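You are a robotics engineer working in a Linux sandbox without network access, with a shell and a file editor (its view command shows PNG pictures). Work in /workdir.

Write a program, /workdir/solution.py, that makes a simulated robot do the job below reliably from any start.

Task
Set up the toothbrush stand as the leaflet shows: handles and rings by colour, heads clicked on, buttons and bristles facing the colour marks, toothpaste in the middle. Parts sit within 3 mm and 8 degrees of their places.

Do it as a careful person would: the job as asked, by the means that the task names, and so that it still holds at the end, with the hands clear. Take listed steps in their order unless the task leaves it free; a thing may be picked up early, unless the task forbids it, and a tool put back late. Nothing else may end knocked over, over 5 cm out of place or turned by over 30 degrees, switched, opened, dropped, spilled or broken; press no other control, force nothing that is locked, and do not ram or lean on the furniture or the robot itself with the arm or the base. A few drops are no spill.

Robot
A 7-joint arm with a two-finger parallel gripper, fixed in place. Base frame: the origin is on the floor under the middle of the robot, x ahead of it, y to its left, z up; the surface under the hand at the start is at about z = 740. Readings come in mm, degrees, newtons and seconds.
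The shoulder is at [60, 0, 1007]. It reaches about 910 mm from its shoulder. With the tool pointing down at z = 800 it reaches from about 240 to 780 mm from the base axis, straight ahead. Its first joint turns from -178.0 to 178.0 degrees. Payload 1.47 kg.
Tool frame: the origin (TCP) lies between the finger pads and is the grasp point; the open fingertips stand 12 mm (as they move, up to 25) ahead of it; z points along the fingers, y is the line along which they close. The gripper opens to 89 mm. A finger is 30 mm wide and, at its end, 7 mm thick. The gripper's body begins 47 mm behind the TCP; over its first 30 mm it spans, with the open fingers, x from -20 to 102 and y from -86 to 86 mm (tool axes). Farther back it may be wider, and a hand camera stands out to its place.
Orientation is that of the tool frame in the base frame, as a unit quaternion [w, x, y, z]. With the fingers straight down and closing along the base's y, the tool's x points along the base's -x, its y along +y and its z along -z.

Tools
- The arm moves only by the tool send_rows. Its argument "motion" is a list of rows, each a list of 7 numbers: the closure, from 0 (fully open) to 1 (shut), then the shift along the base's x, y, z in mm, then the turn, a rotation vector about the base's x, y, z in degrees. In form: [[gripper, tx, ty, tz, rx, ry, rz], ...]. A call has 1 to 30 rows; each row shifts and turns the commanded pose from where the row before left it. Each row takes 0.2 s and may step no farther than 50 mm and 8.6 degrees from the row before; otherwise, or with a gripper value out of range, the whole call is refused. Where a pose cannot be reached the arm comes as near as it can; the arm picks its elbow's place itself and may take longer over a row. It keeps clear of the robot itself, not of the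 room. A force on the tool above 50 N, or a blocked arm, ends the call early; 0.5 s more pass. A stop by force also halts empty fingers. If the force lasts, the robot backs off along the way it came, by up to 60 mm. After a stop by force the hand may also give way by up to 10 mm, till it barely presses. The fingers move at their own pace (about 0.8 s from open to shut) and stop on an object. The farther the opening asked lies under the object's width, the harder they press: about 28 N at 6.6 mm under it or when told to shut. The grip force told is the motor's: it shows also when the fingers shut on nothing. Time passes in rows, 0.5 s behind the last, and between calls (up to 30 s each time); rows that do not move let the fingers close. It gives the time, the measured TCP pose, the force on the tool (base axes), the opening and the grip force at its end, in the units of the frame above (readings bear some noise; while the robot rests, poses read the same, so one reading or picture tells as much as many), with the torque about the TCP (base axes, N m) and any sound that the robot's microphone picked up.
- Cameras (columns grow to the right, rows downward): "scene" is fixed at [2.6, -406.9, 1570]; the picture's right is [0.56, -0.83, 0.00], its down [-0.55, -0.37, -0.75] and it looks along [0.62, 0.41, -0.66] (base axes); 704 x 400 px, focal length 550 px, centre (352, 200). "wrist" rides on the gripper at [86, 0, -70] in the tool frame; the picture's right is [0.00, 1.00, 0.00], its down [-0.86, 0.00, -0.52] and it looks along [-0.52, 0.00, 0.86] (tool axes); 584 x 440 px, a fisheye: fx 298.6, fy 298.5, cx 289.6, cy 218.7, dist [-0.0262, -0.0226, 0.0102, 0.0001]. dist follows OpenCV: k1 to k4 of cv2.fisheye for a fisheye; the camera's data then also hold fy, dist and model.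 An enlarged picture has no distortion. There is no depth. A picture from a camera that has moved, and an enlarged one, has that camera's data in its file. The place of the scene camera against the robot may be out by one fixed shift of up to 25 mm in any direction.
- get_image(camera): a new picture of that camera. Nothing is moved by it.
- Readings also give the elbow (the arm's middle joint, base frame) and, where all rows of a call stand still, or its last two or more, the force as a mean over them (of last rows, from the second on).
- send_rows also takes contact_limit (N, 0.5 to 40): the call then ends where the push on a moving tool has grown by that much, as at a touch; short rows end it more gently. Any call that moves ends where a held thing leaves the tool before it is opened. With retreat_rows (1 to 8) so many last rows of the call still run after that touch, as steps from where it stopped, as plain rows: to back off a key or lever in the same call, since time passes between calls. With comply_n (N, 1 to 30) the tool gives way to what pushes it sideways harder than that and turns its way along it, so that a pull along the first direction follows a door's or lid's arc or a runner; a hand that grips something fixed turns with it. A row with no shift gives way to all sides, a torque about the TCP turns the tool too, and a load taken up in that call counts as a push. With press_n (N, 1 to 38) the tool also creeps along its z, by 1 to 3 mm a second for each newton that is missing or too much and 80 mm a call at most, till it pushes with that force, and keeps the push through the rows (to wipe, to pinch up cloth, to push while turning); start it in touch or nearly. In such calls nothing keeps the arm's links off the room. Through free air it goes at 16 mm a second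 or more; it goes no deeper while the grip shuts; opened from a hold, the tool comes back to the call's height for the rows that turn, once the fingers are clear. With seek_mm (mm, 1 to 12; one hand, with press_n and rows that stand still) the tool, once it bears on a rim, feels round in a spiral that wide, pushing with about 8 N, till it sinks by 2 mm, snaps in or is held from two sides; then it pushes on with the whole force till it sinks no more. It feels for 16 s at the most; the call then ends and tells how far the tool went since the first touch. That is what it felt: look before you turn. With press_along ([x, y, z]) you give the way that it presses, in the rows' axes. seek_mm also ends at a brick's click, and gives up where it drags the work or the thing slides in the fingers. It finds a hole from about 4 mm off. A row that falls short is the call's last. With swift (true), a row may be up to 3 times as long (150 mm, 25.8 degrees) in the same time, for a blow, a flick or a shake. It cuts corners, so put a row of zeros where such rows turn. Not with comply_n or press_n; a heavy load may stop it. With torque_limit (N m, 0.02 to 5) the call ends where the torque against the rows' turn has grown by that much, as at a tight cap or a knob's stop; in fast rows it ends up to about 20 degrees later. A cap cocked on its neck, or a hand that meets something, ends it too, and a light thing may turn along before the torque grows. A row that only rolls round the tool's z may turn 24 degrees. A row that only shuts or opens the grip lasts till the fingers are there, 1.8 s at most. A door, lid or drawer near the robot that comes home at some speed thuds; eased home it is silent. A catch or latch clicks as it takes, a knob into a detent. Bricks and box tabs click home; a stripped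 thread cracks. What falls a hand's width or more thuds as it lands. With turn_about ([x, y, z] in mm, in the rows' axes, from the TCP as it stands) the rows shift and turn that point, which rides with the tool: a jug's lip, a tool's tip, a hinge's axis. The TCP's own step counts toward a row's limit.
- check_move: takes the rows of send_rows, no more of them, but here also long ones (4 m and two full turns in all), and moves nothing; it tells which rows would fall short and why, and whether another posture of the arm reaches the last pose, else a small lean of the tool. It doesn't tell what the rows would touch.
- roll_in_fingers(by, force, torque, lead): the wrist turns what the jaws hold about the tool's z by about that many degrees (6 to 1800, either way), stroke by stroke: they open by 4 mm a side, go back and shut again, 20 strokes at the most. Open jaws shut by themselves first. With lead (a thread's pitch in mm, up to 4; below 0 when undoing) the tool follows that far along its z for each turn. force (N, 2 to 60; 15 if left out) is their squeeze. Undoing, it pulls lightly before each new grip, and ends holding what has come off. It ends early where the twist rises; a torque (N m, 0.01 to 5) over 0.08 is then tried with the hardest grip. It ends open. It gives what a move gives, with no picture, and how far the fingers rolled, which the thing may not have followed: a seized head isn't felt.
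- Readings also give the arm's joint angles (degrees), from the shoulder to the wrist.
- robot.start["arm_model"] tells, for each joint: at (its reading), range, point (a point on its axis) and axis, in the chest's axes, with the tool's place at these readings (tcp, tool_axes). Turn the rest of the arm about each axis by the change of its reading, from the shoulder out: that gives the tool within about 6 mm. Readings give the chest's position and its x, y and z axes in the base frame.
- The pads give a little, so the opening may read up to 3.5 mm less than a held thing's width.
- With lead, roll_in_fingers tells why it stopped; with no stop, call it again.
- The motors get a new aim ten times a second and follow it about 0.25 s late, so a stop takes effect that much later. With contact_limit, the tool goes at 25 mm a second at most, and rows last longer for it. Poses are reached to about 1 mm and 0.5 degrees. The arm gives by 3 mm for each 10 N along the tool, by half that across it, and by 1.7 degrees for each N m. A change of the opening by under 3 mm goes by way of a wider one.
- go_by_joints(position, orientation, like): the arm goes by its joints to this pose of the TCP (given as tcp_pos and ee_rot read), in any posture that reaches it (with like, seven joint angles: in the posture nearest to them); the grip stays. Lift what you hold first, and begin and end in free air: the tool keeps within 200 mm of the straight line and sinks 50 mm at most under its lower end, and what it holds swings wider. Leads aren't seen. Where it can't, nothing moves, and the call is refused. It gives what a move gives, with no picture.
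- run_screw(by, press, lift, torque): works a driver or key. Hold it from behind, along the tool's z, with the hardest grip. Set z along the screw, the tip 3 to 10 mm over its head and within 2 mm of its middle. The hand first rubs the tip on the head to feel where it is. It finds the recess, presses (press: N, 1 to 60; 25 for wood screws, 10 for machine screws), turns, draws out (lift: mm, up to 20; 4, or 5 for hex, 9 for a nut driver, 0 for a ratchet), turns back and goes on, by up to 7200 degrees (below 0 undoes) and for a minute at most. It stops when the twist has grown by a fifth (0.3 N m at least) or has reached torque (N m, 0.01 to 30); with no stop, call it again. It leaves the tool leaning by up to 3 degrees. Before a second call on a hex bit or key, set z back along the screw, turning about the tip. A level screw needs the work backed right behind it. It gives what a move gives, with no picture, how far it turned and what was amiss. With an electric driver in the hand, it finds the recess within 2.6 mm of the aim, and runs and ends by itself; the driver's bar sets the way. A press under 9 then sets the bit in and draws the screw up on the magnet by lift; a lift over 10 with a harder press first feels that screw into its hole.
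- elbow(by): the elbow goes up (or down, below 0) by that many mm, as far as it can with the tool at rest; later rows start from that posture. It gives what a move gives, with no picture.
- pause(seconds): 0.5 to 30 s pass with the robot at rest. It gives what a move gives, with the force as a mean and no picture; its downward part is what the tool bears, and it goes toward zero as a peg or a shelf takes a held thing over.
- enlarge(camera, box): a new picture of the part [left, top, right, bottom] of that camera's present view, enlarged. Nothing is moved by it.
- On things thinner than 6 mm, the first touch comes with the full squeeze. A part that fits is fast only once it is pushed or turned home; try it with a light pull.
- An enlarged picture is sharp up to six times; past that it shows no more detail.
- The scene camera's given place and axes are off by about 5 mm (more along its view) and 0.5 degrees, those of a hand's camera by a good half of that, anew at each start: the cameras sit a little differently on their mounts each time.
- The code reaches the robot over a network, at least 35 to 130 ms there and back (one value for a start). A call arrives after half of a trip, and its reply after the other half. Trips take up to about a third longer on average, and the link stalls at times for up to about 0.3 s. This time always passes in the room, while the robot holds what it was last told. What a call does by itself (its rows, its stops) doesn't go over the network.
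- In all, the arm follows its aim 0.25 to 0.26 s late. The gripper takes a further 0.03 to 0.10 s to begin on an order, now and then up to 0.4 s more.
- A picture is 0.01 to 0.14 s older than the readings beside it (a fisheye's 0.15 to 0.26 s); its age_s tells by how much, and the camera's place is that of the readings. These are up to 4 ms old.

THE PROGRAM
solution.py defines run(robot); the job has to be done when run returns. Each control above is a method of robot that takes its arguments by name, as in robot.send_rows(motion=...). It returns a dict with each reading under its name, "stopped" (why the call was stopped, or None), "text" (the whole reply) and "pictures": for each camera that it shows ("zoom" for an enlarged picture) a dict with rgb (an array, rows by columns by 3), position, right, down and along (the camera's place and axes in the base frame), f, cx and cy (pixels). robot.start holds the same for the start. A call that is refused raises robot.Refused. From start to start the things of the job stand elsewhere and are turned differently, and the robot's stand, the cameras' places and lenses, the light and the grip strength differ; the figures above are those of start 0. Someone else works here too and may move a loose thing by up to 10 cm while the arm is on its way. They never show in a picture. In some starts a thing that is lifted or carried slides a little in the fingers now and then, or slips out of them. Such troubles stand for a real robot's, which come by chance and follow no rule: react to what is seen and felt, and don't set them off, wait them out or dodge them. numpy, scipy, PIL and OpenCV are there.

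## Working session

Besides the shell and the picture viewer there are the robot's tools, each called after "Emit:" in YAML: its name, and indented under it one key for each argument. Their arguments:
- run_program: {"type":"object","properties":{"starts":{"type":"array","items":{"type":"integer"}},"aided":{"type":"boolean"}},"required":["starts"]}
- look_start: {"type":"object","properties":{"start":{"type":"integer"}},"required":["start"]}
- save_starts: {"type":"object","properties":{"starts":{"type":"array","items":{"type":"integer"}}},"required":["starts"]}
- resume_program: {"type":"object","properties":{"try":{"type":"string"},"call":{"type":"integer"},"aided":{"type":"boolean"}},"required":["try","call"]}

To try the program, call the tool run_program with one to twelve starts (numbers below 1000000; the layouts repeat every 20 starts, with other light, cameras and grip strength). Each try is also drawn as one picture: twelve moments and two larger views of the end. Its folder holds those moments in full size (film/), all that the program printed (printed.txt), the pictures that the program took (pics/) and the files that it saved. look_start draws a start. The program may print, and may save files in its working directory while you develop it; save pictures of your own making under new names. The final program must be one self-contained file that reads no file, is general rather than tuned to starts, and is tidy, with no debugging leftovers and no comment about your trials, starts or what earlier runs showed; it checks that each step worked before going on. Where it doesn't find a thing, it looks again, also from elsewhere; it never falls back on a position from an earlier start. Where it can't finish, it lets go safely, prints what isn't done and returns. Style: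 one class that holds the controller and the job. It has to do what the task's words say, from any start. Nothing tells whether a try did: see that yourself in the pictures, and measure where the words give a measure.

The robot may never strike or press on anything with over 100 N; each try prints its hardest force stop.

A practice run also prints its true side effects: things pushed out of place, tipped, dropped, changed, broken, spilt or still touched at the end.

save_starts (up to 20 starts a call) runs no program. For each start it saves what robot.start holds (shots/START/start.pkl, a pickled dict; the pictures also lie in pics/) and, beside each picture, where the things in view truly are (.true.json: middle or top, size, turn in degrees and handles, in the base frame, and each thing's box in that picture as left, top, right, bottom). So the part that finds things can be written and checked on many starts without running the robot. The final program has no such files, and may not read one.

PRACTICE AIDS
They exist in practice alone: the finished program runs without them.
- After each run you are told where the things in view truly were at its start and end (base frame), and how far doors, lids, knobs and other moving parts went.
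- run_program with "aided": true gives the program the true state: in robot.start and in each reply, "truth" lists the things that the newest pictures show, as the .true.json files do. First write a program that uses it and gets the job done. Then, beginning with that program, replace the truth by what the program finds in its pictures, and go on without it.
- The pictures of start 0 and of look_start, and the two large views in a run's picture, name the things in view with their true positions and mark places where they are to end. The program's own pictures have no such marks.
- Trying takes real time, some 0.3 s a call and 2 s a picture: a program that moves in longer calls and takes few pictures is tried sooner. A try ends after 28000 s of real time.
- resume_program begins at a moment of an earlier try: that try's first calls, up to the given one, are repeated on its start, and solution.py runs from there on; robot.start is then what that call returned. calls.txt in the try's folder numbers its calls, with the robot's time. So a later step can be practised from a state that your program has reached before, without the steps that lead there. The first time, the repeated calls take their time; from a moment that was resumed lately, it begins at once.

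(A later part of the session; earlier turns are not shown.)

```bash
cd /workdir; cat src/b_vision.py
```

```text
# --------------------------------------------------------------------------- pictures

# Hue, half the hue's range, least and most saturation, least and most brightness. Hue and
# saturation are of log colour ratios about white; brightness is the log of that over the wood's.
TONES = dict(red=(-10, 27, 0.3, 9, -9, 9), orange=(-62, 26, 0.46, 9, -0.6, 9), wood=(-60, 32, 0.21, 0.6, -9, 9),
             green=(-133, 32, 0.15, 9, -9, 9), teal=(-177, 29, 0.17, 9, -9, 9), blue=(135, 35, 0.06, 0.3, -0.5, 9),
             bristle=(145, 42, 0.24, 9, -9, 9), purple=(55, 42, 0.16, 9, -9, 9), white=(0, 999, -9, 0.19, -0.35, 9),
             paper=(0, 999, -9, 0.17, -9, 9), pale=(0, 999, -9, 0.3, -0.6, 9), dark=(0, 999, -9, 0.2, -9, -0.15))
WHITE_FROM_WOOD = np.array([-0.19, 0.25])


def log_colour(rgb):
    logs = np.log(np.asarray(rgb, np.float32) + 4)
    return np.stack([logs[..., 0] - logs[..., 1], logs[..., 2] - logs[..., 1], logs.max(axis=-1)], axis=-1)


def neutral_of(rgb):
    """White's colour ratios and the wood's brightness, from a picture that mostly shows the table."""
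    height, width = rgb.shape[:2]
    pixels = rgb[height // 5:height * 3 // 5, width // 4:width * 3 // 4].reshape(-1, 3)
    logs = log_colour(pixels)
    warmth = logs[:, 0] - logs[:, 1]
    wood = np.abs(warmth - np.percentile(warmth, 70)) < 0.12
    unclipped = wood & (pixels[:, 0] <= max(250, np.percentile(pixels[wood, 0], 10)))
    return np.r_[np.median(logs[unclipped, :2], axis=0) + WHITE_FROM_WOOD, np.median(logs[wood, 2])]


def likeness(colour, tones):
    """From 0 to 1, how much each of the tones (log colours less the neutral) looks like a colour."""
    if colour == "mark":
        return np.max([likeness(each, tones) for each in COLOURS], axis=0)
    hue, spread, least, most, darkest, brightest = TONES[colour]
    saturation = np.hypot(tones[..., 0], tones[..., 1])
    margins = ((spread - np.abs(wrapped(bearing(tones) - hue))) / 14,
               (saturation - least) / (0.04 + 0.12 * max(least, 0)), (most - saturation) / 0.07,
               (tones[..., 2] - darkest) / 0.25, (brightest - tones[..., 2]) / 0.25)
    return np.clip(0.5 + np.min(margins, axis=0), 0, 1)


def new_view(picture, neutral, tool, opening):
    """The exposure changes from picture to picture, so brightness is taken against the wood in each."""
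    tones = (log_colour(picture["rgb"]) - neutral).astype(np.float32)
    wood = tones[::6, ::6, 2][likeness("wood", tones[::6, ::6]) > 0.5]
    if len(wood) > 600:
        tones[..., 2] -= np.median(wood)
    return SimpleNamespace(picture=picture, tool=tool, opening=opening, tones=tones, maps={}, origin=None, axes=None)


def aim_view(view, mount):
    """Places a view's camera, given the error of its mount (a shift and a turn in its own axes)."""
    picture = view.picture
    axes = Rotation.from_matrix([picture["right"], picture["down"], picture["along"]]).as_matrix()
    view.origin, view.axes = picture["position"] + mount[:3] @ axes, turn(mount[3:]) @ axes


def printed(view):
    """From 0 to 1, how much fine dark detail there is round each pixel."""
    brightness = view.tones[..., 2]
    ink = cv2.morphologyEx(brightness, cv2.MORPH_BLACKHAT, np.ones((9, 9))) > 0.12
    return np.clip(cv2.blur(ink.astype(np.float32), (71, 71)) / 0.05, 0, 1)


def without_glare(view):
    """A view's tones, scaled so that the wood nearby has its usual saturation; glare washes both out alike."""
    small = view.tones[::8, ::8]
    saturation = length(small[..., :2])
    warm = ((np.abs(bearing(small) - TONES["wood"][0]) < 30) & (saturation > 0.14) & (saturation < 0.45)).astype(float)
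    usual = length(WHITE_FROM_WOOD)
    local = cv2.GaussianBlur(warm * (saturation - usual), (0, 0), 9) / (cv2.GaussianBlur(warm, (0, 0), 9) + 0.02)
    scale = cv2.resize(usual / np.clip(usual + local, 0.2, 0.36), view.tones.shape[1::-1])
    return view.tones * np.stack([scale, scale, np.ones_like(scale)], axis=-1)


def colour_map(view, colour):
    if colour not in view.maps:
        view.maps[colour] = likeness(colour, without_glare(view) if colour == "orange" else view.tones)
        if colour == "paper":
            view.maps[colour] *= printed(view)
        if colour == "white":
            view.maps[colour] *= 1 - colour_map(view, "blue")
    return view.maps[colour]


def bent(angle, dist):
    square = angle * angle
    return angle * (1 + square * (dist[0] + square * (dist[1] + square * (dist[2] + square * dist[3]))))


def project(view, points):
    """The pixels (column, row) at which points appear."""
    picture, local = view.picture, (points - view.origin) @ view.axes.T
    if "dist" in picture:
        off_axis = np.hypot(local[..., 0], local[..., 1]) + 1e-9
        scale = bent(np.minimum(np.arctan2(off_axis, local[..., 2]), 1.5), picture["dist"]) / off_axis
    else:
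        scale = 1 / np.maximum(local[..., 2], 1)
    focal = [picture["f"], picture.get("fy", picture["f"])]
    return local[..., :2] * scale[..., None] * focal + [picture["cx"] - 0.5, picture["cy"] - 0.5]


def rays(view, pixels):
    picture = view.picture
    flat = (pixels - [picture["cx"] - 0.5, picture["cy"] - 0.5]) / picture["f"]
    if "dist" in picture:
        angles = np.linspace(0, 1.4, 200)
        flat = unit(flat) * np.tan(np.interp(length(flat), bent(angles, picture["dist"]), angles))[:, None]
    return unit(np.c_[flat, np.ones(len(flat))] @ view.axes)


def draw(view, things, hand=True):
    """Paints the hand and the things, far to near.

    Returns a picture of piece numbers (-1 where there is none) and, for each number,
    the thing (None for the hand), its piece, and the outline as pixels and as points.
    """
    height, width = view.tones.shape[:2]
    items = [(None, piece("hand", corners), view.tool) for corners in hand_pieces(view.opening) if hand]
    items += [(thing, part, thing.pose) for thing in things for part in thing.shape.pieces]
    drawn = []
    for thing, part, frame in items:
        points = carried(frame, part.corners)
        if ((points - view.origin) @ view.axes[2]).min() < 8:
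            continue
        pixels = project(view, points)
        if (pixels.max(axis=0) < 0).any() or (pixels.min(axis=0) > (width, height)).any():
            continue
        hull = cv2.convexHull(pixels.astype(np.float32), returnPoints=False)[:, 0]
        underlay = thing is not None and thing.shape.boxes and part.corners[:, 2].max() <= STAND_TOP + 1
        depth = 1e5 - part.corners[:, 2].max() if underlay else length(points.mean(axis=0) - view.origin)
        drawn.append((depth, thing, part, pixels[hull], points[hull]))
    drawn = [entry[1:] for entry in sorted(drawn, key=lambda entry: -entry[0])]
    numbers = np.full((height, width), -1, np.int16)
    for number, (_, _, pixels, _) in enumerate(drawn):
        cv2.fillConvexPoly(numbers, np.round(pixels * 16).astype(np.int32), number, shift=4)
    return numbers, drawn


def open_ground(view, thing, drawing, anywhere=False, through=("dark", "blue")):
    """Where in a view a thing could show: not where the drawing has the hand or other things, but for some colours."""
    numbers, drawn = drawing
    reach = np.inf if anywhere else length(middle_of(thing) - view.origin) + 10
    hides = [owner is not thing and length(points.mean(axis=0) - view.origin) < reach and part.colour not in through
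             for owner, part, _, points in drawn]
    covered = np.array(hides + [False])[numbers] | (view.picture["rgb"].max(axis=-1) < 12)
    ground = cv2.dilate(covered.astype(np.uint8), np.ones((3, 3))) == 0
    ground[[0, -1]], ground[:, [0, -1]] = False, False
    return ground


def sampled(image, pixels):
    """An image's values at the nearest pixels, or at its border."""
    columns = np.clip(pixels[..., 0] + 0.5, 0, image.shape[1] - 1).astype(int)
    return image[np.clip(pixels[..., 1] + 0.5, 0, image.shape[0] - 1).astype(int), columns]


def wood_round(spots, radius, views, things=()):
    """How much of a level circle round each spot shows as bare wood in some view, or lies by one of the things."""
    points = spots[:, None] + circle(radius, 0, 12)
    wood = [sampled(np.pad(colour_map(view, "wood"), 1), project(view, points) + 1) for view in views]
    return np.max(wood + [distance_to(thing, points) < 8 for thing in things], axis=0).mean(axis=1)


def agreement(shape, poses, views, grounds):
    """For each pose: how well the views' colours agree with the shape (up to 1), and in how many views' worth.

    The shape's colours should show within its outline, and should not go on just outside it.
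    """
    all_points = carried(poses, shape.points)
    all_normals = shape.normals @ np.swapaxes(poses[:, :3, :3], 1, 2)
    total, seen = np.zeros((2, len(poses)))
    for view, ground in zip(views, grounds):
        framed = sampled(ground, project(view, all_points[:, ::10])).any(axis=1)
        points, normals = all_points[framed], all_normals[framed]
        distance = length(view.origin - points)
        facing = np.sum(normals * (view.origin - points), axis=-1) / distance
        inside, rim = np.where(facing > 0.25, facing, 0), np.abs(facing) <= 0.25
        pixels = project(view, points + normals * (rim * (1.5 + 2 * distance / view.picture["f"]))[..., None])
        like, wood, shown = np.zeros(facing.shape), sampled(colour_map(view, "wood"), pixels), sampled(ground, pixels)
        for colour in set(shape.colours):
            like[:, shape.colours == colour] = sampled(colour_map(view, colour), pixels[:, shape.colours == colour])
        inside = inside * shown / (inside.sum(axis=1, keepdims=True) + 5)
        spill = np.sum(like * rim * shown, axis=1, keepdims=True) / (np.sum(rim * shown, axis=1, keepdims=True) + 3)
        votes = like * (shape.colours != "wood") - (1 - like) * (0.4 + 0.6 * wood) - 0.8 * spill
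        total[framed] += np.sum(inside * votes, axis=1)
        seen[framed] += inside.sum(axis=1)
    return total / (seen + 0.2), seen


def climb(shape, poses, views, grounds, jitter, random, frame=np.eye(3)):
    """Improves candidate poses by ever smaller random changes; returns the best and its agreement.

    The jitter is along and about the frame's axes, and lastly about the thing's own axis.
    """
    for step in range(9):
        scores, seen = agreement(shape, poses, views, grounds)
        best = poses[np.argsort(-scores * np.sqrt(seen + 0.1))[:max(4, 40 >> step)]]
        parents = best[np.arange(200) % len(best)]
        noise = random.normal(size=(200, 7)) * jitter * 0.72 ** step * random.uniform(0.2, 1.2, (200, 1))
        rotations = turn(noise[:, 3:6] @ frame.T) @ parents[:, :3, :3] @ spin(noise[:, 6])
        middles = carried(parents, shape.middle[None])[:, 0] + noise[:, :3] @ frame.T
        poses = np.concatenate([best, pose(middles - rotations @ shape.middle, rotations)])
    return best[0], agreement(shape, best[:1], views, grounds)[0][0]


def face_front(thing, views, grounds):
    """Spins a handle or a head till its button or bristles lie where they show. Tells whether they do show.

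    If they don't, its spin stays as it is, unless they ought to show at that spin.
    """
    colour, least = ("white", 20) if thing.kind == "handle" else ("bristle", 6)
    start, angles = thing.pose, np.arange(0, 360, 10.0)
    scores = np.zeros((len(angles), len(views)))
    for row, angle in zip(scores, angles):
        thing.pose = start @ pose(rotation=spin(angle))
        for index, (view, ground) in enumerate(zip(views, grounds)):
            numbers, drawn = draw(view, [thing], hand=False)
            front = np.array([part.colour == colour and part.weight > 1 for _, part, _, _ in drawn] + [False])
            pixel_area = (length(middle_of(thing) - view.origin) / view.picture["f"]) ** 2
            row[index] = np.sum(colour_map(view, colour)[front[numbers] & ground] - 0.3) * pixel_area
    best = np.argmax(scores.sum(axis=1))
    shown = scores[best].max() > least
    thing.pose = start @ pose(rotation=spin(angles[best if shown or scores[0].min() < -least / 2 else 0]))
    return shown


def seed_poses(shape, colour, attitudes, views, grounds, random):
    """Turns each attitude at random, and slides it till one of its points of a colour meets a pixel of it."""
    origins, directions = [], []
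    for view, ground in zip(views, grounds):
        mask = ((colour_map(view, colour) > 0.6) & ground).astype(np.uint8)
        _, blobs, stats, _ = cv2.connectedComponentsWithStats(mask)
        area = stats[blobs[rows, columns], cv2.CC_STAT_AREA]
        kept = (area >= 5) & (random.random(len(area)) < 30 / area ** 0.7)
        directions.append(rays(view, np.c_[columns, rows][kept]))
        origins.append(np.tile(view.origin, (kept.sum(), 1)))
    origins, directions = np.concatenate(origins), np.concatenate(directions)
    downward = np.flatnonzero(directions[:, 2] < -0.25)
    if not len(downward):
        return attitudes[:0]
    chosen = random.choice(downward, len(attitudes))
    poses = pose(rotation=spin(random.uniform(0, 360, len(attitudes)))) @ attitudes
    sights = directions[chosen]
    own = np.flatnonzero(shape.colours == colour)[None].repeat(len(poses), axis=0)
    facing = np.einsum("npd,nd->np", shape.normals[own], np.einsum("nij,ni->nj", poses[:, :3, :3], -sights))
    probes = own[np.arange(len(poses)), np.argmax(facing * random.random(facing.shape), axis=1)]
    spots = np.einsum("nij,nj->ni", poses[:, :3, :3], shape.points[probes]) + poses[:, :3, 3]
    hits = origins[chosen] + sights * ((spots[:, 2] - origins[chosen, 2]) / sights[:, 2])[:, None]
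    return shifted(poses, hits - spots)


def outline(view, thing, others):
    """Points on the visible colour edges of a thing, their outward normals in the picture, and their colours."""
    numbers, drawn = draw(view, others + [thing])
    height, width = numbers.shape
    colours = np.array([part.colour for _, part, _, _ in drawn] + ["none"])
    own = np.array([owner is thing for owner, *_ in drawn] + [False])
    step = max(2.5, view.picture["f"] / length(middle_of(thing) - view.origin))
    found = [(np.zeros((0, 3)), np.zeros((0, 2)), colours[:0])]
    for number, (owner, part, pixels, points) in enumerate(drawn):
        if owner is not thing or not part.sharp:
            continue
        sides = np.roll(pixels, -1, axis=0) - pixels
        ends = np.cumsum(length(sides))
        along = np.arange(step / 2, ends[-1], step)
        side = np.searchsorted(ends, along)
        share = 1 - ((ends[side] - along) / length(sides)[side])[:, None]
        spots = points[side] + share * (np.roll(points, -1, axis=0) - points)[side]
        normals = unit(sides[side]) @ [[0, -1], [1, 0]]
        near = np.round(project(view, spots)[:, None] + normals[:, None] * [[-2], [2], [3.5]]).astype(int)
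        framed = ((near > 2) & (near < (width - 3, height - 3))).all(axis=(1, 2))
        shown = numbers[np.clip(near[..., 1], 0, height - 1), np.clip(near[..., 0], 0, width - 1)]
        alike = colours[shown] == part.colour
        kept = framed & own[shown[:, 0]] & alike[:, 0] & ~alike[:, 1:].any(axis=1) & (shown[:, 1] < number)
        found.append((spots[kept], normals[kept], colours[np.full(kept.sum(), number)]))
    return [np.concatenate(column_) for column_ in zip(*found)]


def edge_strengths(view, pixels, normals, colours, reach):
    """Along each normal: the offsets at which the given colour seems to end, and how clearly it does."""
    offsets = np.arange(-reach - 3, reach + 4)
    lines = pixels[:, None] + normals[:, None] * offsets[:, None]
    tones = 0
    for across in (-1, 0, 1):
        spots = (lines + across * normals[:, None, ::-1] * [1, -1]).astype(np.float32)
        tones = tones + cv2.remap(view.tones, spots, None, cv2.INTER_LINEAR, borderMode=cv2.BORDER_REPLICATE) / 3
    like = np.zeros(tones.shape[:2])
    for colour in set(colours):
        like[colours == colour] = likeness("pale" if colour == "white" else colour, tones[colours == colour])
    rgb = np.exp(tones[..., 2:] + np.stack([tones[..., 0], 0 * like, tones[..., 1]], axis=-1)
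                 - np.maximum(0, tones[..., :2].max(axis=-1, keepdims=True)))
    slope = length(rgb[:, 2:] - rgb[:, :-2])
    before, here, after = slope[:, 1:-3], slope[:, 2:-2], slope[:, 3:-1]
    change = length((tones[:, 5:-1] - tones[:, 1:-5]) * [1.5, 1.5, 1])
    ending = np.where((colours == "white")[:, None], 1, 1 - 0.9 * like[:, 6:])
    strengths = ((here > before) & (here >= after)) * np.clip(change / 0.2 - 0.25, 0, 1) * like[:, :-6] * ending
    peaks = np.clip(0.5 * (before - after) / np.minimum(before - 2 * here + after, -1e-9), -0.5, 0.5)
    return offsets[3:-3] + peaks, strengths


def edge_terms(view, thing, others, frame, pivot, search):
    """A view's edge candidates in mm, and how each edge moves with the unknowns.

    These are the thing's pose, the camera's mount, and small errors in the shape's size and stoutness.
    """
    points, normals, colours = outline(view, thing, others)
    if len(points) < 8:
        return None
    pixels = project(view, points)
    slopes = np.stack([np.sum((project(view, points + 0.01 * axis) - pixels) * normals, axis=1) / 0.01
                       for axis in np.eye(3)], axis=1)
    scale = length(slopes)
    offsets, strengths = edge_strengths(view, pixels, normals, colours, int(np.clip(search * scale.mean(), 3, 45)))
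    slopes /= scale[:, None]
    local, local_slopes = (points - view.origin) @ view.axes.T, slopes @ view.axes.T
    jacobian = np.c_[slopes @ frame, np.radians(np.cross(points - pivot, slopes)) @ frame,
                     -local_slopes, np.radians(np.cross(local, local_slopes)),
                     np.sum(slopes * (points - middle_of(thing)), axis=1) / thing.shape.reach, np.ones(len(points))]
    return SimpleNamespace(offsets=offsets / scale[:, None], strengths=strengths, jacobian=jacobian,
                           noise=0.1 + 0.25 / scale.mean())


def fit(thing, views, others, freedom, frame=np.eye(3), pivot=None, search=4.0, mount=None):
    """Moves a thing till its outline lies on the edges in the views.

    The freedom tells how far it may be off along and about the frame's axes through the pivot.
    A given mount error is refined along with it. Returns the share of the outline that met an edge.
    """
    start = thing.pose
    pivot = middle_of(thing) if pivot is None else pivot
    stiffness = 1 / np.square(np.r_[freedom, [1e-5] * 6 if mount is None else [4, 4, 4, 0.5, 0.5, 0.5], 0.25, 0.12])
    state = np.r_[np.zeros(6), np.zeros(6) if mount is None else mount, 0, 0]
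    share = 0.0
    for widths in ((0.6, 0.45, 0.3, 0.2), (0.25, 0.15, 0.1, 0), (0.1, 0, 0), (0, 0)):
        terms = [edge_terms(view, thing, others, frame, pivot + frame @ state[:3], search * (0.4 + 1.5 * widths[0]))
                 for view in views]
        terms = [term for term in terms if term]
        if not terms:
            break
        change = np.zeros(len(state))
        for width in np.repeat(widths, 2):
            normal, pull, met = np.diag(stiffness), -stiffness * (state + change), []
            for term in terms:
                misses = term.offsets - (term.jacobian @ change)[:, None]
                weights = term.strengths * np.exp(-0.5 * (misses / max(width * search, 2 * term.noise)) ** 2)
                met.append(weights.max(axis=1))
                weights /= (weights.sum(axis=1, keepdims=True) + 0.15) * term.noise ** 2 * 24
                normal += term.jacobian.T @ (term.jacobian * weights.sum(axis=1)[:, None])
                pull += term.jacobian.T @ (weights * misses).sum(axis=1)
            change += np.linalg.solve(normal, pull)
            share = np.concatenate(met).mean()
        state[:12] += change[:12]
        rotation = turn(frame @ state[3:6])
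        thing.pose = pose(pivot + frame @ state[:3] - rotation @ pivot, rotation) @ start
        if mount is not None:
            mount[:] = state[6:12]
            for view in views:
                aim_view(view, mount)
    return share
```

```bash
cd /workdir; cat src/c_plans.py; sed -n 1,330p src/d_job.py
```

```text
# --------------------------------------------------------------------------- grasps and clearances

# Ways to grip a standing part: the fingers' lean from its axis, how far above its foot their lowest
# corner is, how far its axis lies ahead of that corner, and a cost.
STANDING_GRIPS = dict(handle=((30, 100, 7, 0), (18, 100, 10.5, 0.1), (45, 100, 2, 0.2), (60, 100, -3, 0.8)),
                      ring=((15, 2, 8, 0), (25, 2, 4, 0.1), (35, 2, 1.7, 0.4), (45, 2, 0, 1.2),
                            (55, 3, -1, 2.5), (63, 3.5, -1, 3.5)),
                      head=((20, 2.5, 5.6, 0), (30, 2.5, 2.7, 0.1), (40, 2.5, 0.8, 0.3), (50, 2.5, -0.5, 1.2)),
                      paste=((30, 88, 7, 0.5), (45, 84, 2, 0), (60, 84, -3, 0.1), (75, 84, -8, 0.5)))
# For a lying part: how far past its axis the fingers may reach, and where along it their corner may be.
LYING_DEPTHS = dict(handle=(11.5, 7), ring=(8, 5), head=(5, 3.5), paste=(14, 8))
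LYING_STATIONS = dict(handle=(40, 88, 10), ring=(1.5,), head=(2.5,), paste=(60, 95, 20))
# How deep a part goes onto or into its host, and over how much of that it is a close fit.
DEPTH = dict(handle=30.0, ring=SHAFT_TOP - SHOULDER, head=SHAFT_TOP - NECK_TOP, paste=26.0)
ENTERED = dict(handle=18.0, ring=4.5, head=13.5, paste=18.0)
# Where a head rests on its handle till it is clicked on.
LOOSE_SEAT = (0, 0, NECK_TOP + 6)
# How far a held part may have slid down in the fingers.
SLIDES = dict(handle=(0, 4, 8, 12, 16), ring=(0, 3), head=(0, 3, 6, 9), paste=(0, 4, 8, 12, 16))
# What a seated part may be seen to be off by: sideways, in height, in tilt and in spin.
TOLERANCES = dict(handle=(3, 2.5, 5, 5), ring=(2.5, 4, 5, 5), head=(2.5, 2.5, 5, 5), paste=(3.5, 2.5, 5, 5))
APPROACH = dict(handle=80.0, ring=50.0, head=85.0, paste=80.0)
# By how much the open fingers are wider than a part; at a head they have to pass its bristles.
PICK_GAP = dict(handle=14.0, ring=14.0, head=18.0, paste=14.0)
RELEASE_GAP = dict(handle=10.0, ring=10.0, head=18.0, paste=10.0)
LEAST_GAP, LIFT_GAP, TRAVEL_GAP = 3.5, 15.0, 28.0
# What it costs to set a part down on the table and take it up anew.
DETOUR = 4.0
TURNS = np.arange(0, 360, 10.0)
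# A head's foot has eight flats; gripped anywhere else, it spins in the fingers.
HEAD_FLATS = np.arange(22.5, 360, 45)


def lying(part):
    return tilt_of(part.pose) > 45


def axis_frame(axis, side):
    """Axes with a given z, and y as near to a given direction as that allows."""
    across = unit(np.cross(side, axis))
    return np.c_[across, np.cross(axis, across), axis]


def laid_down(downward):
    """The rotation of a part that lies with a given direction of its own facing down."""
    return turn([0, 90, 0]) @ spin(-bearing(downward))


def pitched(part, angle, swing):
    """A lying part's pose with one end or the other raised, and swung round about its middle."""
    rotation, middle = spin(swing) @ turn(angle * unit(np.cross(UP, part.pose[:3, 2]))), middle_of(part)
    rise = HEIGHT[part.kind] / 2 * abs(np.sin(np.radians(angle)))
    return pose(middle + rise * UP - rotation @ middle, rotation) @ part.pose


def clicked(part):
    """Whether a part is a head that has snapped down onto a handle's neck."""
    return part.kind == "head" and bool(part.host) and part.host.kind == "handle" and part.seat[2] < NECK_TOP + 1


def righted(ring):
    """Of a ring's two alike poses, the one whose top faces up or, on its edge, away from the robot."""
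    upward = UP if abs(ring[2, 2]) > 0.7 else ring[:3, 3] * [1, 1, 0]
    return ring if ring[:3, 2] @ upward > 0 else ring @ pose(UP * HEIGHT["ring"], turn([180, 0, 0]))


def grasps_of(part, standing=False):
    """Tool poses in the part's own frame, and their costs: for the part as it rests, or once it stands."""
    standing = standing or not lying(part)
    if not standing:
        leans = range(78, 120, 10) if part.kind == "ring" else range(45, 140, 15)
        grips = [(lean, low, 2 * FINGER_HALF_WIDTH * max(0, np.cos(np.radians(lean))) - depth,
                  abs(lean - 60) / 80 + 0.3 * far + 0.8 * shallow)
                 for lean in leans for far, low in enumerate(LYING_STATIONS[part.kind])
                 for shallow, depth in enumerate(LYING_DEPTHS[part.kind])]
        azimuths = bearing(-part.pose[2, :3]) + np.array([0, -12, 12, -30, 30])
    else:
        grips, azimuths = STANDING_GRIPS[part.kind], HEAD_FLATS if part.kind == "head" else TURNS
    azimuth, lean, low, ahead, cost = np.array([(azimuth, *grip) for grip in grips for azimuth in azimuths]).T
    rotations = leaning(azimuth, lean)
    corners = np.einsum("nij,nj->ni", spin(azimuth), np.c_[-ahead, 0 * low, low])
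    tip = finger_joints(WIDTH[part.kind])[0][1]
    grasps = pose(corners - rotations @ [-FINGER_HALF_WIDTH, 0, tip], rotations)
    if standing:
        return grasps, cost
    cost = cost + np.abs(azimuth - azimuths[0]) / 20
    return np.concatenate([grasps, grasps @ pose(rotation=spin(180.0))]), np.r_[cost, cost + 0.5]


def hook_poses():
    """Tool poses that put one corner of the shut fingers, as their lowest point, into a ring at the origin."""
    rotations = np.concatenate([leaning(TURNS, lean + 0 * TURNS) @ spin(roll)
                                for lean in (35, 50) for roll in (40.0, -40.0, 140.0, -140.0)])
    tips = carried(pose(rotation=rotations), block((-15, 15), (-7, 7), finger_joints(0.0)[0][1:]))
    return pose(6 * UP - tips[np.arange(len(tips)), tips[..., 2].argmin(axis=1)], rotations)


def drawn_back(tools, distance):
    return shifted(tools, -distance * tools[..., :3, 2])


def askew(tools, angle):
    """Tool poses turned about the vertical through the fingertips."""
    return drawn_back(pose(drawn_back(tools, -20)[..., :3, 3], spin(angle) @ tools[..., :3, :3]), 20)


def pick_gap(part, slant):
    return PICK_GAP[part.kind] + 0.75 * abs(slant)


def gaps_of(points, radii, things, table, slack=0.0, hosts=()):
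    """For each set of balls, the least gap to the table and the things.

    The slack is added where a ball may come close: to the table, the stand, the rack and the hosts.
    """
    radii, slack = (np.broadcast_to(each, points.shape[:-1]) for each in (radii, slack))
    gaps = np.minimum(points[..., 2] - table - radii + slack, 60)
    for thing in things:
        near = length(points - middle_of(thing)) - radii < thing.shape.reach + 60
        if near.any():
            apart = distance_to(thing, points[near]) - radii[near]
            if thing.shape.boxes or any(thing is host for host in hosts):
                apart += np.clip(4 * apart, 0, slack[near])
            gaps[near] = np.minimum(gaps[near], apart)
    return gaps.min(axis=-1)


def hand_gaps(tools, opening, things, table, hosts=None):
    """With hosts given, the finger plates are at work and may come close to them and to the table."""
    balls, plates = hand_balls(opening)
    slack = 9.0 * (np.arange(len(balls)) < plates) * (hosts is not None)
    return gaps_of(carried(tools, balls[:, :3]), balls[:, 3], things, table, slack, hosts or ())


def strain_of(joints, reached):
    """The cost of postures: stretched or folded far, near the end of the roll, or with the wrist nearly straight."""
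    cost = (joints[:, 6] / 130) ** 4 + (np.maximum(0, 35 - joints[:, 5]) / 22) ** 2
    cost += (np.maximum(0, 68 - joints[:, 3]) / 14) ** 2 + 3 * (joints[:, 3] < 48)
    cost += (np.maximum(0, 10 - joints[:, 1]) / 35) ** 2 + (np.maximum(0, joints[:, 3] - 136) / 12) ** 2
    return np.where(reached & (joints[:, 5] > 12), cost, np.inf)


def crowding_of(gaps, wanted=18.0, least=LEAST_GAP):
    return np.where(gaps > least, 3 * (np.maximum(0, wanted - gaps) / (wanted - least)) ** 2, np.inf)


def paced(path, gaps):
    """Picks one pose a row from a fine path: slow near things and at both ends."""
    steps = length(np.diff(path[:, :3, 3], axis=0))
    turns = length(turn_between(path[:-1], path[1:]))
    done = np.cumsum(steps + 4 * turns)
    speeds = np.minimum(5 + 0.7 * np.maximum(gaps[1:], 0), np.sqrt(50 + 22 * np.minimum(done, done[-1] - done)))
    times = np.r_[0, np.cumsum(np.maximum(steps, 6 * turns) / np.minimum(speeds, 45) + 1e-9)]
    marks = np.interp(np.linspace(0, times[-1], int(times[-1]) + 2)[1:], times, np.arange(len(path)))
    lower = np.minimum(marks.astype(int), len(path) - 2)
    return np.concatenate([between(path[index], path[index + 1], [mark - index]) for index, mark in zip(lower, marks)])


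def straight(first, second, step):
    """Poses from the first (left out) to the second, at most a step apart."""
    span = max(length(second[:3, 3] - first[:3, 3]), 6 * length(turn_between(first, second)))
    return between(first, second, np.linspace(0, 1, int(span / step) + 2)[1:])


# --------------------------------------------------------------------------- the job

TABLE_HEIGHT = 740.0
SHOULDER_SPOT = np.array([60.0, 0.0, 0.0])
# Wide views of the table: azimuth, radius and height over the table of the tool, and its lean.
SURVEYS = (((32, 540, 320, 45), (0, 540, 320, 45), (-32, 540, 320, 45),
            (-36, 410, 320, 22), (0, 410, 320, 22), (36, 410, 320, 22)),
           ((48, 620, 270, 30), (16, 660, 270, 30), (-16, 660, 270, 30), (-48, 620, 270, 30),
            (-55, 420, 270, 15), (-18, 420, 270, 15), (18, 420, 270, 15), (55, 420, 270, 15)))
# Views of the stand: how far round it from straight ahead, how slanted, and from how far.
STAND_VIEWS = ((0, 10, 300), (-80, 40, 300), (-60, 2, 240), (0, 40, 380), (60, 2, 240), (80, 40, 300))
# Close views: the slant of the sight and the lean of the tool. Looking back under the hand shows a thing's far side.
LOOKS = ((2, 17), (14, 29), (27, 42), (40, 55))
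BACK_LOOKS = ((-17, 30), (-23, 24), (-30, 16), (-30, 0), (-40, -5))
TELLTALE = dict(leaflet="paper", rack="blue", paste="green", head="white")
FIXED = 1e-4
STEPS = ("handle", "ring", "head", "paste")


def new_place(kind, colour, part, host, seat, after=None):
    """Where a part belongs: at a seat in its host's frame, after the part of another place."""
    return SimpleNamespace(kind=kind, colour=colour, part=part, host=host, seat=seat, after=after, done=False, tries=0)


class StandJob:
    """The controller and the job. A step that goes wrong raises RuntimeError and is tried anew."""

    def __init__(self, robot):
        self.robot, self.chain = robot, arm_chain(robot.start)
        self.random = np.random.default_rng(0)
        self.table, self.mount, self.neutral = TABLE_HEIGHT, np.zeros(6), None
        self.leaflet, self.stand, self.rack = new_thing("leaflet"), new_thing("stand", ("mark",) * 4), new_thing("rack")
        self.handles = {colour: new_thing("handle", colour) for colour in COLOURS}
        self.rings = {colour: new_thing("ring", colour) for colour in COLOURS}
        self.heads, self.paste = [new_thing("head") for _ in PEGS], new_thing("paste")
        self.things = [self.leaflet, self.stand, *self.handles.values(), self.paste, self.rack,
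                       *self.heads, *self.rings.values()]
        self.places, self.overview = [], []
        self.held, self.hold, self.grasped, self.least_opening = None, None, None, 0.0
        self.opening, self.snaps = FULL_OPENING, 0
        self.note(robot.start)
        self.aim = self.tool

    # ----------------------------------------------------------------------- moving

    def note(self, reply):
        self.reading = reply
        self.snaps += "snap" in reply.get("text", "")
        self.tool = pose(reply["tcp_pos"], Rotation.from_quat(np.roll(reply["ee_rot"], -1)).as_matrix())
        if self.held:
            self.put(self.held, self.tool @ self.hold)

    def send(self, path, **options):
        """Sends one pose a row. Returns why the tool was stopped, if it was."""
        path = np.array([self.aim, *path])
        rows = np.c_[np.full(len(path) - 1, 1 - self.opening / FULL_OPENING),
                     np.diff(path[:, :3, 3], axis=0), turn_between(path[:-1], path[1:])]
        for first in range(0, len(rows), 30):
            self.note(self.robot.send_rows(motion=rows[first:first + 30].tolist(), **options))
            if self.reading["stopped"]:
                break
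        self.aim = self.tool if self.reading["stopped"] else path[-1]
        return self.reading["stopped"]

    def follow(self, path, rests=0, **options):
        """Goes along a path and rests for some rows. Returns whether a touch stopped the tool."""
        stopped = self.send([*path] + [path[-1]] * rests, **options)
        short = length(self.tool[:3, 3] - self.aim[:3, 3]) > 7 or length(turn_between(self.tool, self.aim)) > 3
        if short:
            self.send([*straight(self.aim, self.tool, 10)] + [self.tool] * 2)
            self.aim = self.tool
        if self.held and (self.reading["opening"] < self.least_opening or "left the tool" in (stopped or "")):
            self.check_hold()
        if short and "contact_limit" not in options:
            raise RuntimeError("the arm fell short of its aim")
        return bool(stopped or short)

    def check_hold(self):
        """Notes a part that has slipped out of the fingers, or down till they hold it by its thin end."""
        self.note(self.robot.pause(seconds=2))
        part, self.aim = self.held, self.tool
        if self.reading["opening"] < 1.5:
            self.held, part.lost, part.host = None, True, None
            raise RuntimeError(f"the {part.name} slipped out of the fingers")
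        if self.reading["opening"] < self.least_opening:
            self.hold, self.least_opening = shifted(self.hold, -45 * self.hold[:3, 2]), 1.5
            raise RuntimeError(f"the {part.name} slid down in the fingers")

    def slide(self, target, step=10.0, **options):
        joints, reached = inverse(self.chain, target[None])
        if not reached[0] and joints[0, 3] < LEAST_BEND + 1:
            raise RuntimeError("the arm can't reach so far")
        return self.follow(straight(self.aim, target, step), **options)

    def settle(self, target, tolerance=0.5):
        """Trims the aim till the measured pose is the target."""
        for _ in range(6):
            miss = target[:3, 3] - self.tool[:3, 3]
            if length(miss * [1, 1, 0.7]) < tolerance or length(self.reading["force"]) > 4:
                break
            trim = between(self.tool, target, [0.5])[0] @ np.linalg.inv(self.tool)
            self.slide(trim @ self.aim, rests=1)
        self.aim = target

    def open_to(self, opening):
        if opening != self.opening:
            self.opening = opening
            self.follow([self.aim])

    def known(self, *but):
        return [thing for thing in self.things if not thing.lost and all(thing is not other for other in but)]

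    def gaps_along(self, path, joints, headroom=0.0):
        """At each pose, the least gap from the arm, the hand and its load to the things and the table."""
        load = [thing for thing in self.known() if thing is self.held or rests_on(thing, self.held)]
        things, floor = self.known(*load), self.table + headroom
        gaps = np.minimum(hand_gaps(path, self.reading["opening"], things, floor),
                          gaps_of(*arm_balls(self.chain, joints), things, floor))
        for thing in load:
            skins = carried(path @ np.linalg.inv(self.tool) @ thing.pose, thing.shape.skin)
            gaps = np.minimum(gaps, gaps_of(skins, 0, things, floor))
        return gaps

    def route(self, target):
        """A low and clear way to a pose: straight up or back, across by the joints, and straight in."""
        ends = np.array([self.aim, target])
        far = length(ends[1, :2, 3] - ends[0, :2, 3]) > 100
        lowest = np.maximum(ends[:, 2, 3], self.table + 215 * (far and not self.held))
        rises, level = np.array([0, 30, 60, 100, 150, 210, 270])[:, None], np.array([1, 1, 0])
        heights = np.concatenate([lowest.max() + rises * [1, 1], lowest + rises][:1 + (np.ptp(lowest) > 40)])
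        behind, inward = -unit(ends[:, :3, 2] * level), unit((SHOULDER_SPOT - ends[:, :3, 3]) * level)
        asides = np.array([0 * inward, 50 * inward, 110 * behind, 130 * inward])
        corners = np.repeat(shifted(ends, asides)[None], len(heights), axis=0)
        corners[..., 2, 3] = heights[:, None]
        postures, reached = inverse(self.chain, np.concatenate([ends, corners.reshape(-1, 4, 4)]))
        tolls = np.where(reached & (postures[:, 5] > 8), 10 * np.maximum(0, np.abs(postures[:, 3] - 100) - 42), np.inf)
        tolls = tolls[2:].reshape(corners.shape[:3]) + 0.4 * length(asides)
        prices = (heights - lowest).mean(axis=1)[:, None, None] + tolls[:, :, None, 0] + tolls[:, None, :, 1]
        vias, best = postures[2:].reshape(corners.shape[:3] + (7,)), (np.inf, None)
        for rise, out, back in zip(*np.unravel_index(np.argsort(prices, axis=None), prices.shape)):
            if prices[rise, out, back] >= best[0]:
                break
            first, second = vias[rise, out, 0], vias[rise, back, 1]
            cruise = np.linspace(first, second, int(np.abs(second - first).max()) + 2)
            across = forward(self.chain, cruise)[0]
            up, down = straight(self.aim, across[0], 8), straight(across[-1], target, 8)
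            path = np.concatenate([[self.aim], up, across[1:], down])
            joints = np.concatenate([np.linspace(postures[0], first, len(up) + 1), cruise[1:],
                                     np.linspace(second, postures[1], len(down))])
            gaps = self.gaps_along(path, joints)
            steps = np.r_[0, length(np.diff(path[:, :3, 3], axis=0)) + length(turn_between(path[:-1], path[1:]))]
            cost = prices[rise, out, back] + np.sum(steps * np.maximum(0, TRAVEL_GAP - gaps) ** 2) / 40
            if cost < best[0] and gaps.min() > min(LEAST_GAP, gaps[0] - 1, gaps[-1] - 1):
                best = cost, path, gaps, joints
        if best[1] is None:
            raise RuntimeError("there is no clear way")
        return best[1:]

    def travel(self, target):
        """Turning makes the elbow sink, so it is put up again after each stretch."""
        path, gaps, joints = self.route(target)
        turned_by = np.r_[0, np.cumsum(length(np.diff(joints[:, ::2], axis=0)))]
        cuts = np.searchsorted(turned_by, np.linspace(0, turned_by[-1], int(turned_by[-1] / 65) + 2)[1:-1])
        cuts = np.unique(cuts[cuts < len(path) - 1])
        for first, end in zip([0, *cuts], [*(cuts + 1), len(path)]):
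            if self.follow(paced(path[first:end], gaps[first:end]), rests=2 * (end == len(path))):
                raise RuntimeError("the arm was stopped on its way")
            if self.drift() > 18:
                self.note(self.robot.elbow(by=300))

    def drift(self):
        """How far the joints have wandered from the posture that the plans count on."""
        return np.abs(inverse(self.chain, self.aim[None])[0][0] - self.reading["joint angles"]).max()

    def take_posture(self, target):
        """Goes up into free air, and on by the joints into the elbow-up posture at a pose."""
        above = shifted(self.aim, UP * max(0, self.table + 360 - self.aim[2, 3]))
        outward = (drawn_back(above, WRIST_BACK)[:3, 3] - SHOULDER_SPOT) * [1, 1, 0]
        if length(outward) > 540:
            self.travel(shifted(above, unit(outward) * (480 - length(outward))))
        else:
            self.slide(above, step=25)
        orientation = np.roll(Rotation.from_matrix(target[:3, :3]).as_quat(), 1)
        self.note(self.robot.go_by_joints(position=target[:3, 3].tolist(), orientation=orientation.tolist(),
                                          like=inverse(self.chain, target[None])[0][0].tolist()))
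        self.aim = target
        self.follow([target], rests=1)

    # ----------------------------------------------------------------------- looking

    def view_of(self, picture):
        view = new_view(picture, self.neutral, self.tool, self.reading["opening"])
        aim_view(view, self.mount)
        return view

    def wide_picture(self):
        return self.robot.get_image(camera="wrist")["pictures"]["wrist"]

    def enlarged(self, middle, half):
        """An enlarged picture of a square of sights, given as their slopes against the camera's axis."""
        lens, steps = self.robot.start["pictures"]["wrist"], np.linspace(-half, half, 9)
        sights = np.stack(np.meshgrid(middle[0] + steps, middle[1] + steps, [1.0]), axis=-1)[:, :, 0]
        pixels = project(SimpleNamespace(picture=lens, origin=np.zeros(3), axes=np.eye(3)), sights)
        box = [pixels[:, 0, 0].max(), pixels[0, :, 1].max(), pixels[:, -1, 0].min(), pixels[-1, :, 1].min()]
        box = np.clip(box, 0, lens["rgb"].shape[1::-1] * 2).tolist()
        return self.view_of(self.robot.enlarge(camera="wrist", box=box)["pictures"]["zoom"])

    def broad_views(self):
        return [self.enlarged((across, -0.3), 0.5) for across in (-0.44, 0.44)]

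    def close_view(self, points, margin=14.0):
        """An enlarged picture that takes in the points."""
        local = (carried(np.linalg.inv(self.tool), points) - CAMERA_PLACE) @ CAMERA_AXES.T
        slopes = np.clip(local[:, :2] / np.maximum(local[:, 2:], 30), -0.85, 0.85)
        half = np.clip(np.ptp(slopes, axis=0).max() / 2 + margin / max(local[:, 2].min(), 60), 0.16, 0.9)
        return self.enlarged((slopes.min(axis=0) + slopes.max(axis=0)) / 2, half)

    def viewpoint(self, thing, azimuth, slant, distance=290.0):
        """A clear, reachable pose above all loose things, from which the camera looks nearly as asked, or None."""
        upright = thing.kind == "handle" and not lying(thing)
        grid = np.array([(heading, *look, away) for heading in np.arange(0, 360, 15)
                         for look in LOOKS + BACK_LOOKS * upright for away in distance * np.array([0.8, 1, 1.25])])
        sights, rotations = leaning(grid[:, 0], grid[:, 1])[:, :, 2], leaning(grid[:, 0], grid[:, 2])
        cameras = middle_of(thing) - sights * grid[:, 3:]
        tools = pose(cameras - rotations @ CAMERA_PLACE, rotations)
        joints, reached = inverse(self.chain, tools)
        cost = strain_of(joints, reached) + 6 * length(sights - leaning(azimuth, slant)[:, 2])
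        cost += np.abs(grid[:, 3] - distance) / 90 + length(turn_between(tools, self.aim)) / 200
        cost += 10 * np.maximum(0, 0.4 - sights @ spin(azimuth)[:, 0]) * upright
        good = np.flatnonzero(np.isfinite(cost))
        cost[good] += crowding_of(self.gaps_along(tools[good], joints[good], 150), 40, 20)
        blockers = [other for other in self.known(thing, self.held) if other.kind != "ring" and other is not thing.host
                    and other.host is not thing and thing is not self.stand]
        for share in (0.15, 0.5, 0.9):
            spot = carried(thing.pose, UP[None] * share * HEIGHT.get(thing.kind, 20))
            lines = spot + unit(cameras[good] - spot)[:, None] * np.arange(20, 220, 8)[:, None]
            cost[good] += 1.2 * (gaps_of(lines, 6, blockers, -np.inf) < 0)
        return tools[np.argmin(cost)] if np.isfinite(cost.min()) else None

    def look_at(self, thing, aside=0.0):
        """Goes to where a thing shows well, its front most of all, and takes an enlarged picture."""
        azimuth, slant = bearing(middle_of(thing) - SHOULDER_SPOT), 14
        if thing.kind in ("handle", "head", "paste") and not lying(thing):
            slant = 40
            if thing.kind != "paste" and not thing.lost and thing.faced:
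                azimuth = bearing(thing.pose[:3, 1])
        elif thing.host or self.fallen(thing):
            slant = 40 if thing.host else 27
        target = self.viewpoint(thing, azimuth + aside, slant)
        if target is None:
            return None
        self.travel(target)
        points = carried(thing.pose, thing.shape.corners)
        if thing.host and thing.host.kind == "handle":
            points = np.r_[points, carried(thing.host.pose, circle(13.5, 85, 8))]
        return self.close_view(points, margin=14 + 16 * thing.lost)

    def put(self, thing, new_pose):
        """Gives a thing a new pose, and takes along what sits on it."""
        for guest in self.known():
            if guest.host is thing:
                self.put(guest, new_pose @ np.linalg.inv(thing.pose) @ guest.pose)
        thing.pose = new_pose

    def propped(self, thing):
        """Whether a part has come to rest on something other than the table or a seat."""
        if thing.kind not in WIDTH or thing.host:
            return False
        return middle_of(thing)[2] - self.table > (WIDTH if lying(thing) else HEIGHT)[thing.kind] / 2 + 4

    def fallen(self, thing):
        return not thing.host and (lying(thing) or self.propped(thing))

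    def resting(self, thing):
        """A thing's pose, put right by what it rests on."""
        position, side, axis = thing.pose[:3, 3], thing.pose[:3, 1], thing.pose[:3, 2]
        if thing is self.held or self.propped(thing):
            return thing.pose
        if thing.host:
            return pose((thing.host.pose @ pose(thing.seat))[:3, 3], axis_frame(thing.host.pose[:3, 2], side))
        if lying(thing):
            return pose([*position[:2], self.table + WIDTH[thing.kind] / 2], axis_frame(unit(axis * [1, 1, 0]), side))
        return pose([*position[:2], self.table], axis_frame(UP, side))

    def leeway(self, thing):
        """How far a thing may be off as it rests: along and about the axes of a frame, through a pivot."""
        turning = 8 if thing.kind not in ("ring", "paste") else FIXED
        if thing is self.held and thing.kind == "handle":
            turning = 2
        frame, pivot = np.eye(3), thing.pose[:3, 3]
        if thing is self.held:
            frame, pivot = axis_frame(thing.pose[:3, 2], self.tool[:3, 1]), carried(self.tool, 12 * UP[None])[0]
            freedom = (1, 0.5, 1, 0.5, 0.5, FIXED) if thing.kind == "ring" else (1, 0.5, 2, 0.5, 3, turning)
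        elif self.propped(thing):
            frame, pivot, freedom = thing.pose[:3, :3], middle_of(thing), (3, 3, 3, 6, 6, turning * 2)
        elif lying(thing):
            frame, pivot = axis_frame(thing.pose[:3, 2], np.cross(UP, thing.pose[:3, 2])), middle_of(thing)
            freedom = 0.5, 4, 4, 8, 1.5, turning * 2
        elif thing.host is None:
            freedom = 4, 4, 0.1, FIXED, FIXED, turning
        elif thing.host.kind == "handle":
            freedom = (0.7, 0.7, 1.5, 0.5, 0.5, FIXED) if thing.kind == "ring" else (0.3, 0.3, 0.5, 0.5, 0.5, turning)
        else:
            freedom = 1.5, 1.5, 0.3, 0.3, 0.3, turning
        return np.array(freedom, float), frame, pivot

    def measure(self, thing, views, roam=0.0, respin=True):
        """Fits a thing to views, after a search round its pose if it may roam.

        Returns the share of its outline that was seen, or 0 if it isn't there.
        """
        before, others = thing.pose, self.known(thing)
        others = [other for other in others if other.host is not thing or thing.kind == "handle"]
        thing.pose = self.resting(thing)
        grounds = [open_ground(view, thing, draw(view, others)) for view in views]
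        if roam and thing.host is None:
            freedom, frame, _ = self.leeway(thing)
            jitter = np.r_[freedom[:5], 0 if thing.kind in WIDTH else 0.5] * roam
            thing.pose, _ = climb(thing.shape, thing.pose[None], views, grounds, np.r_[jitter, 0], self.random, frame)
            thing.pose = self.resting(thing)
        if roam and respin and thing.kind in FRONTED:
            freedom, frame, pivot = self.leeway(thing)
            if thing.kind == "handle":
                fit(thing, views, others, np.r_[freedom[:5], FIXED], frame, pivot)
            thing.faced = face_front(thing, views, grounds)
        freedom, frame, pivot = self.leeway(thing)
        if thing.kind == "handle" and not thing.faced:
            freedom[5] = FIXED
        elif not respin:
            freedom[5] = min(freedom[5], 1.0)
```

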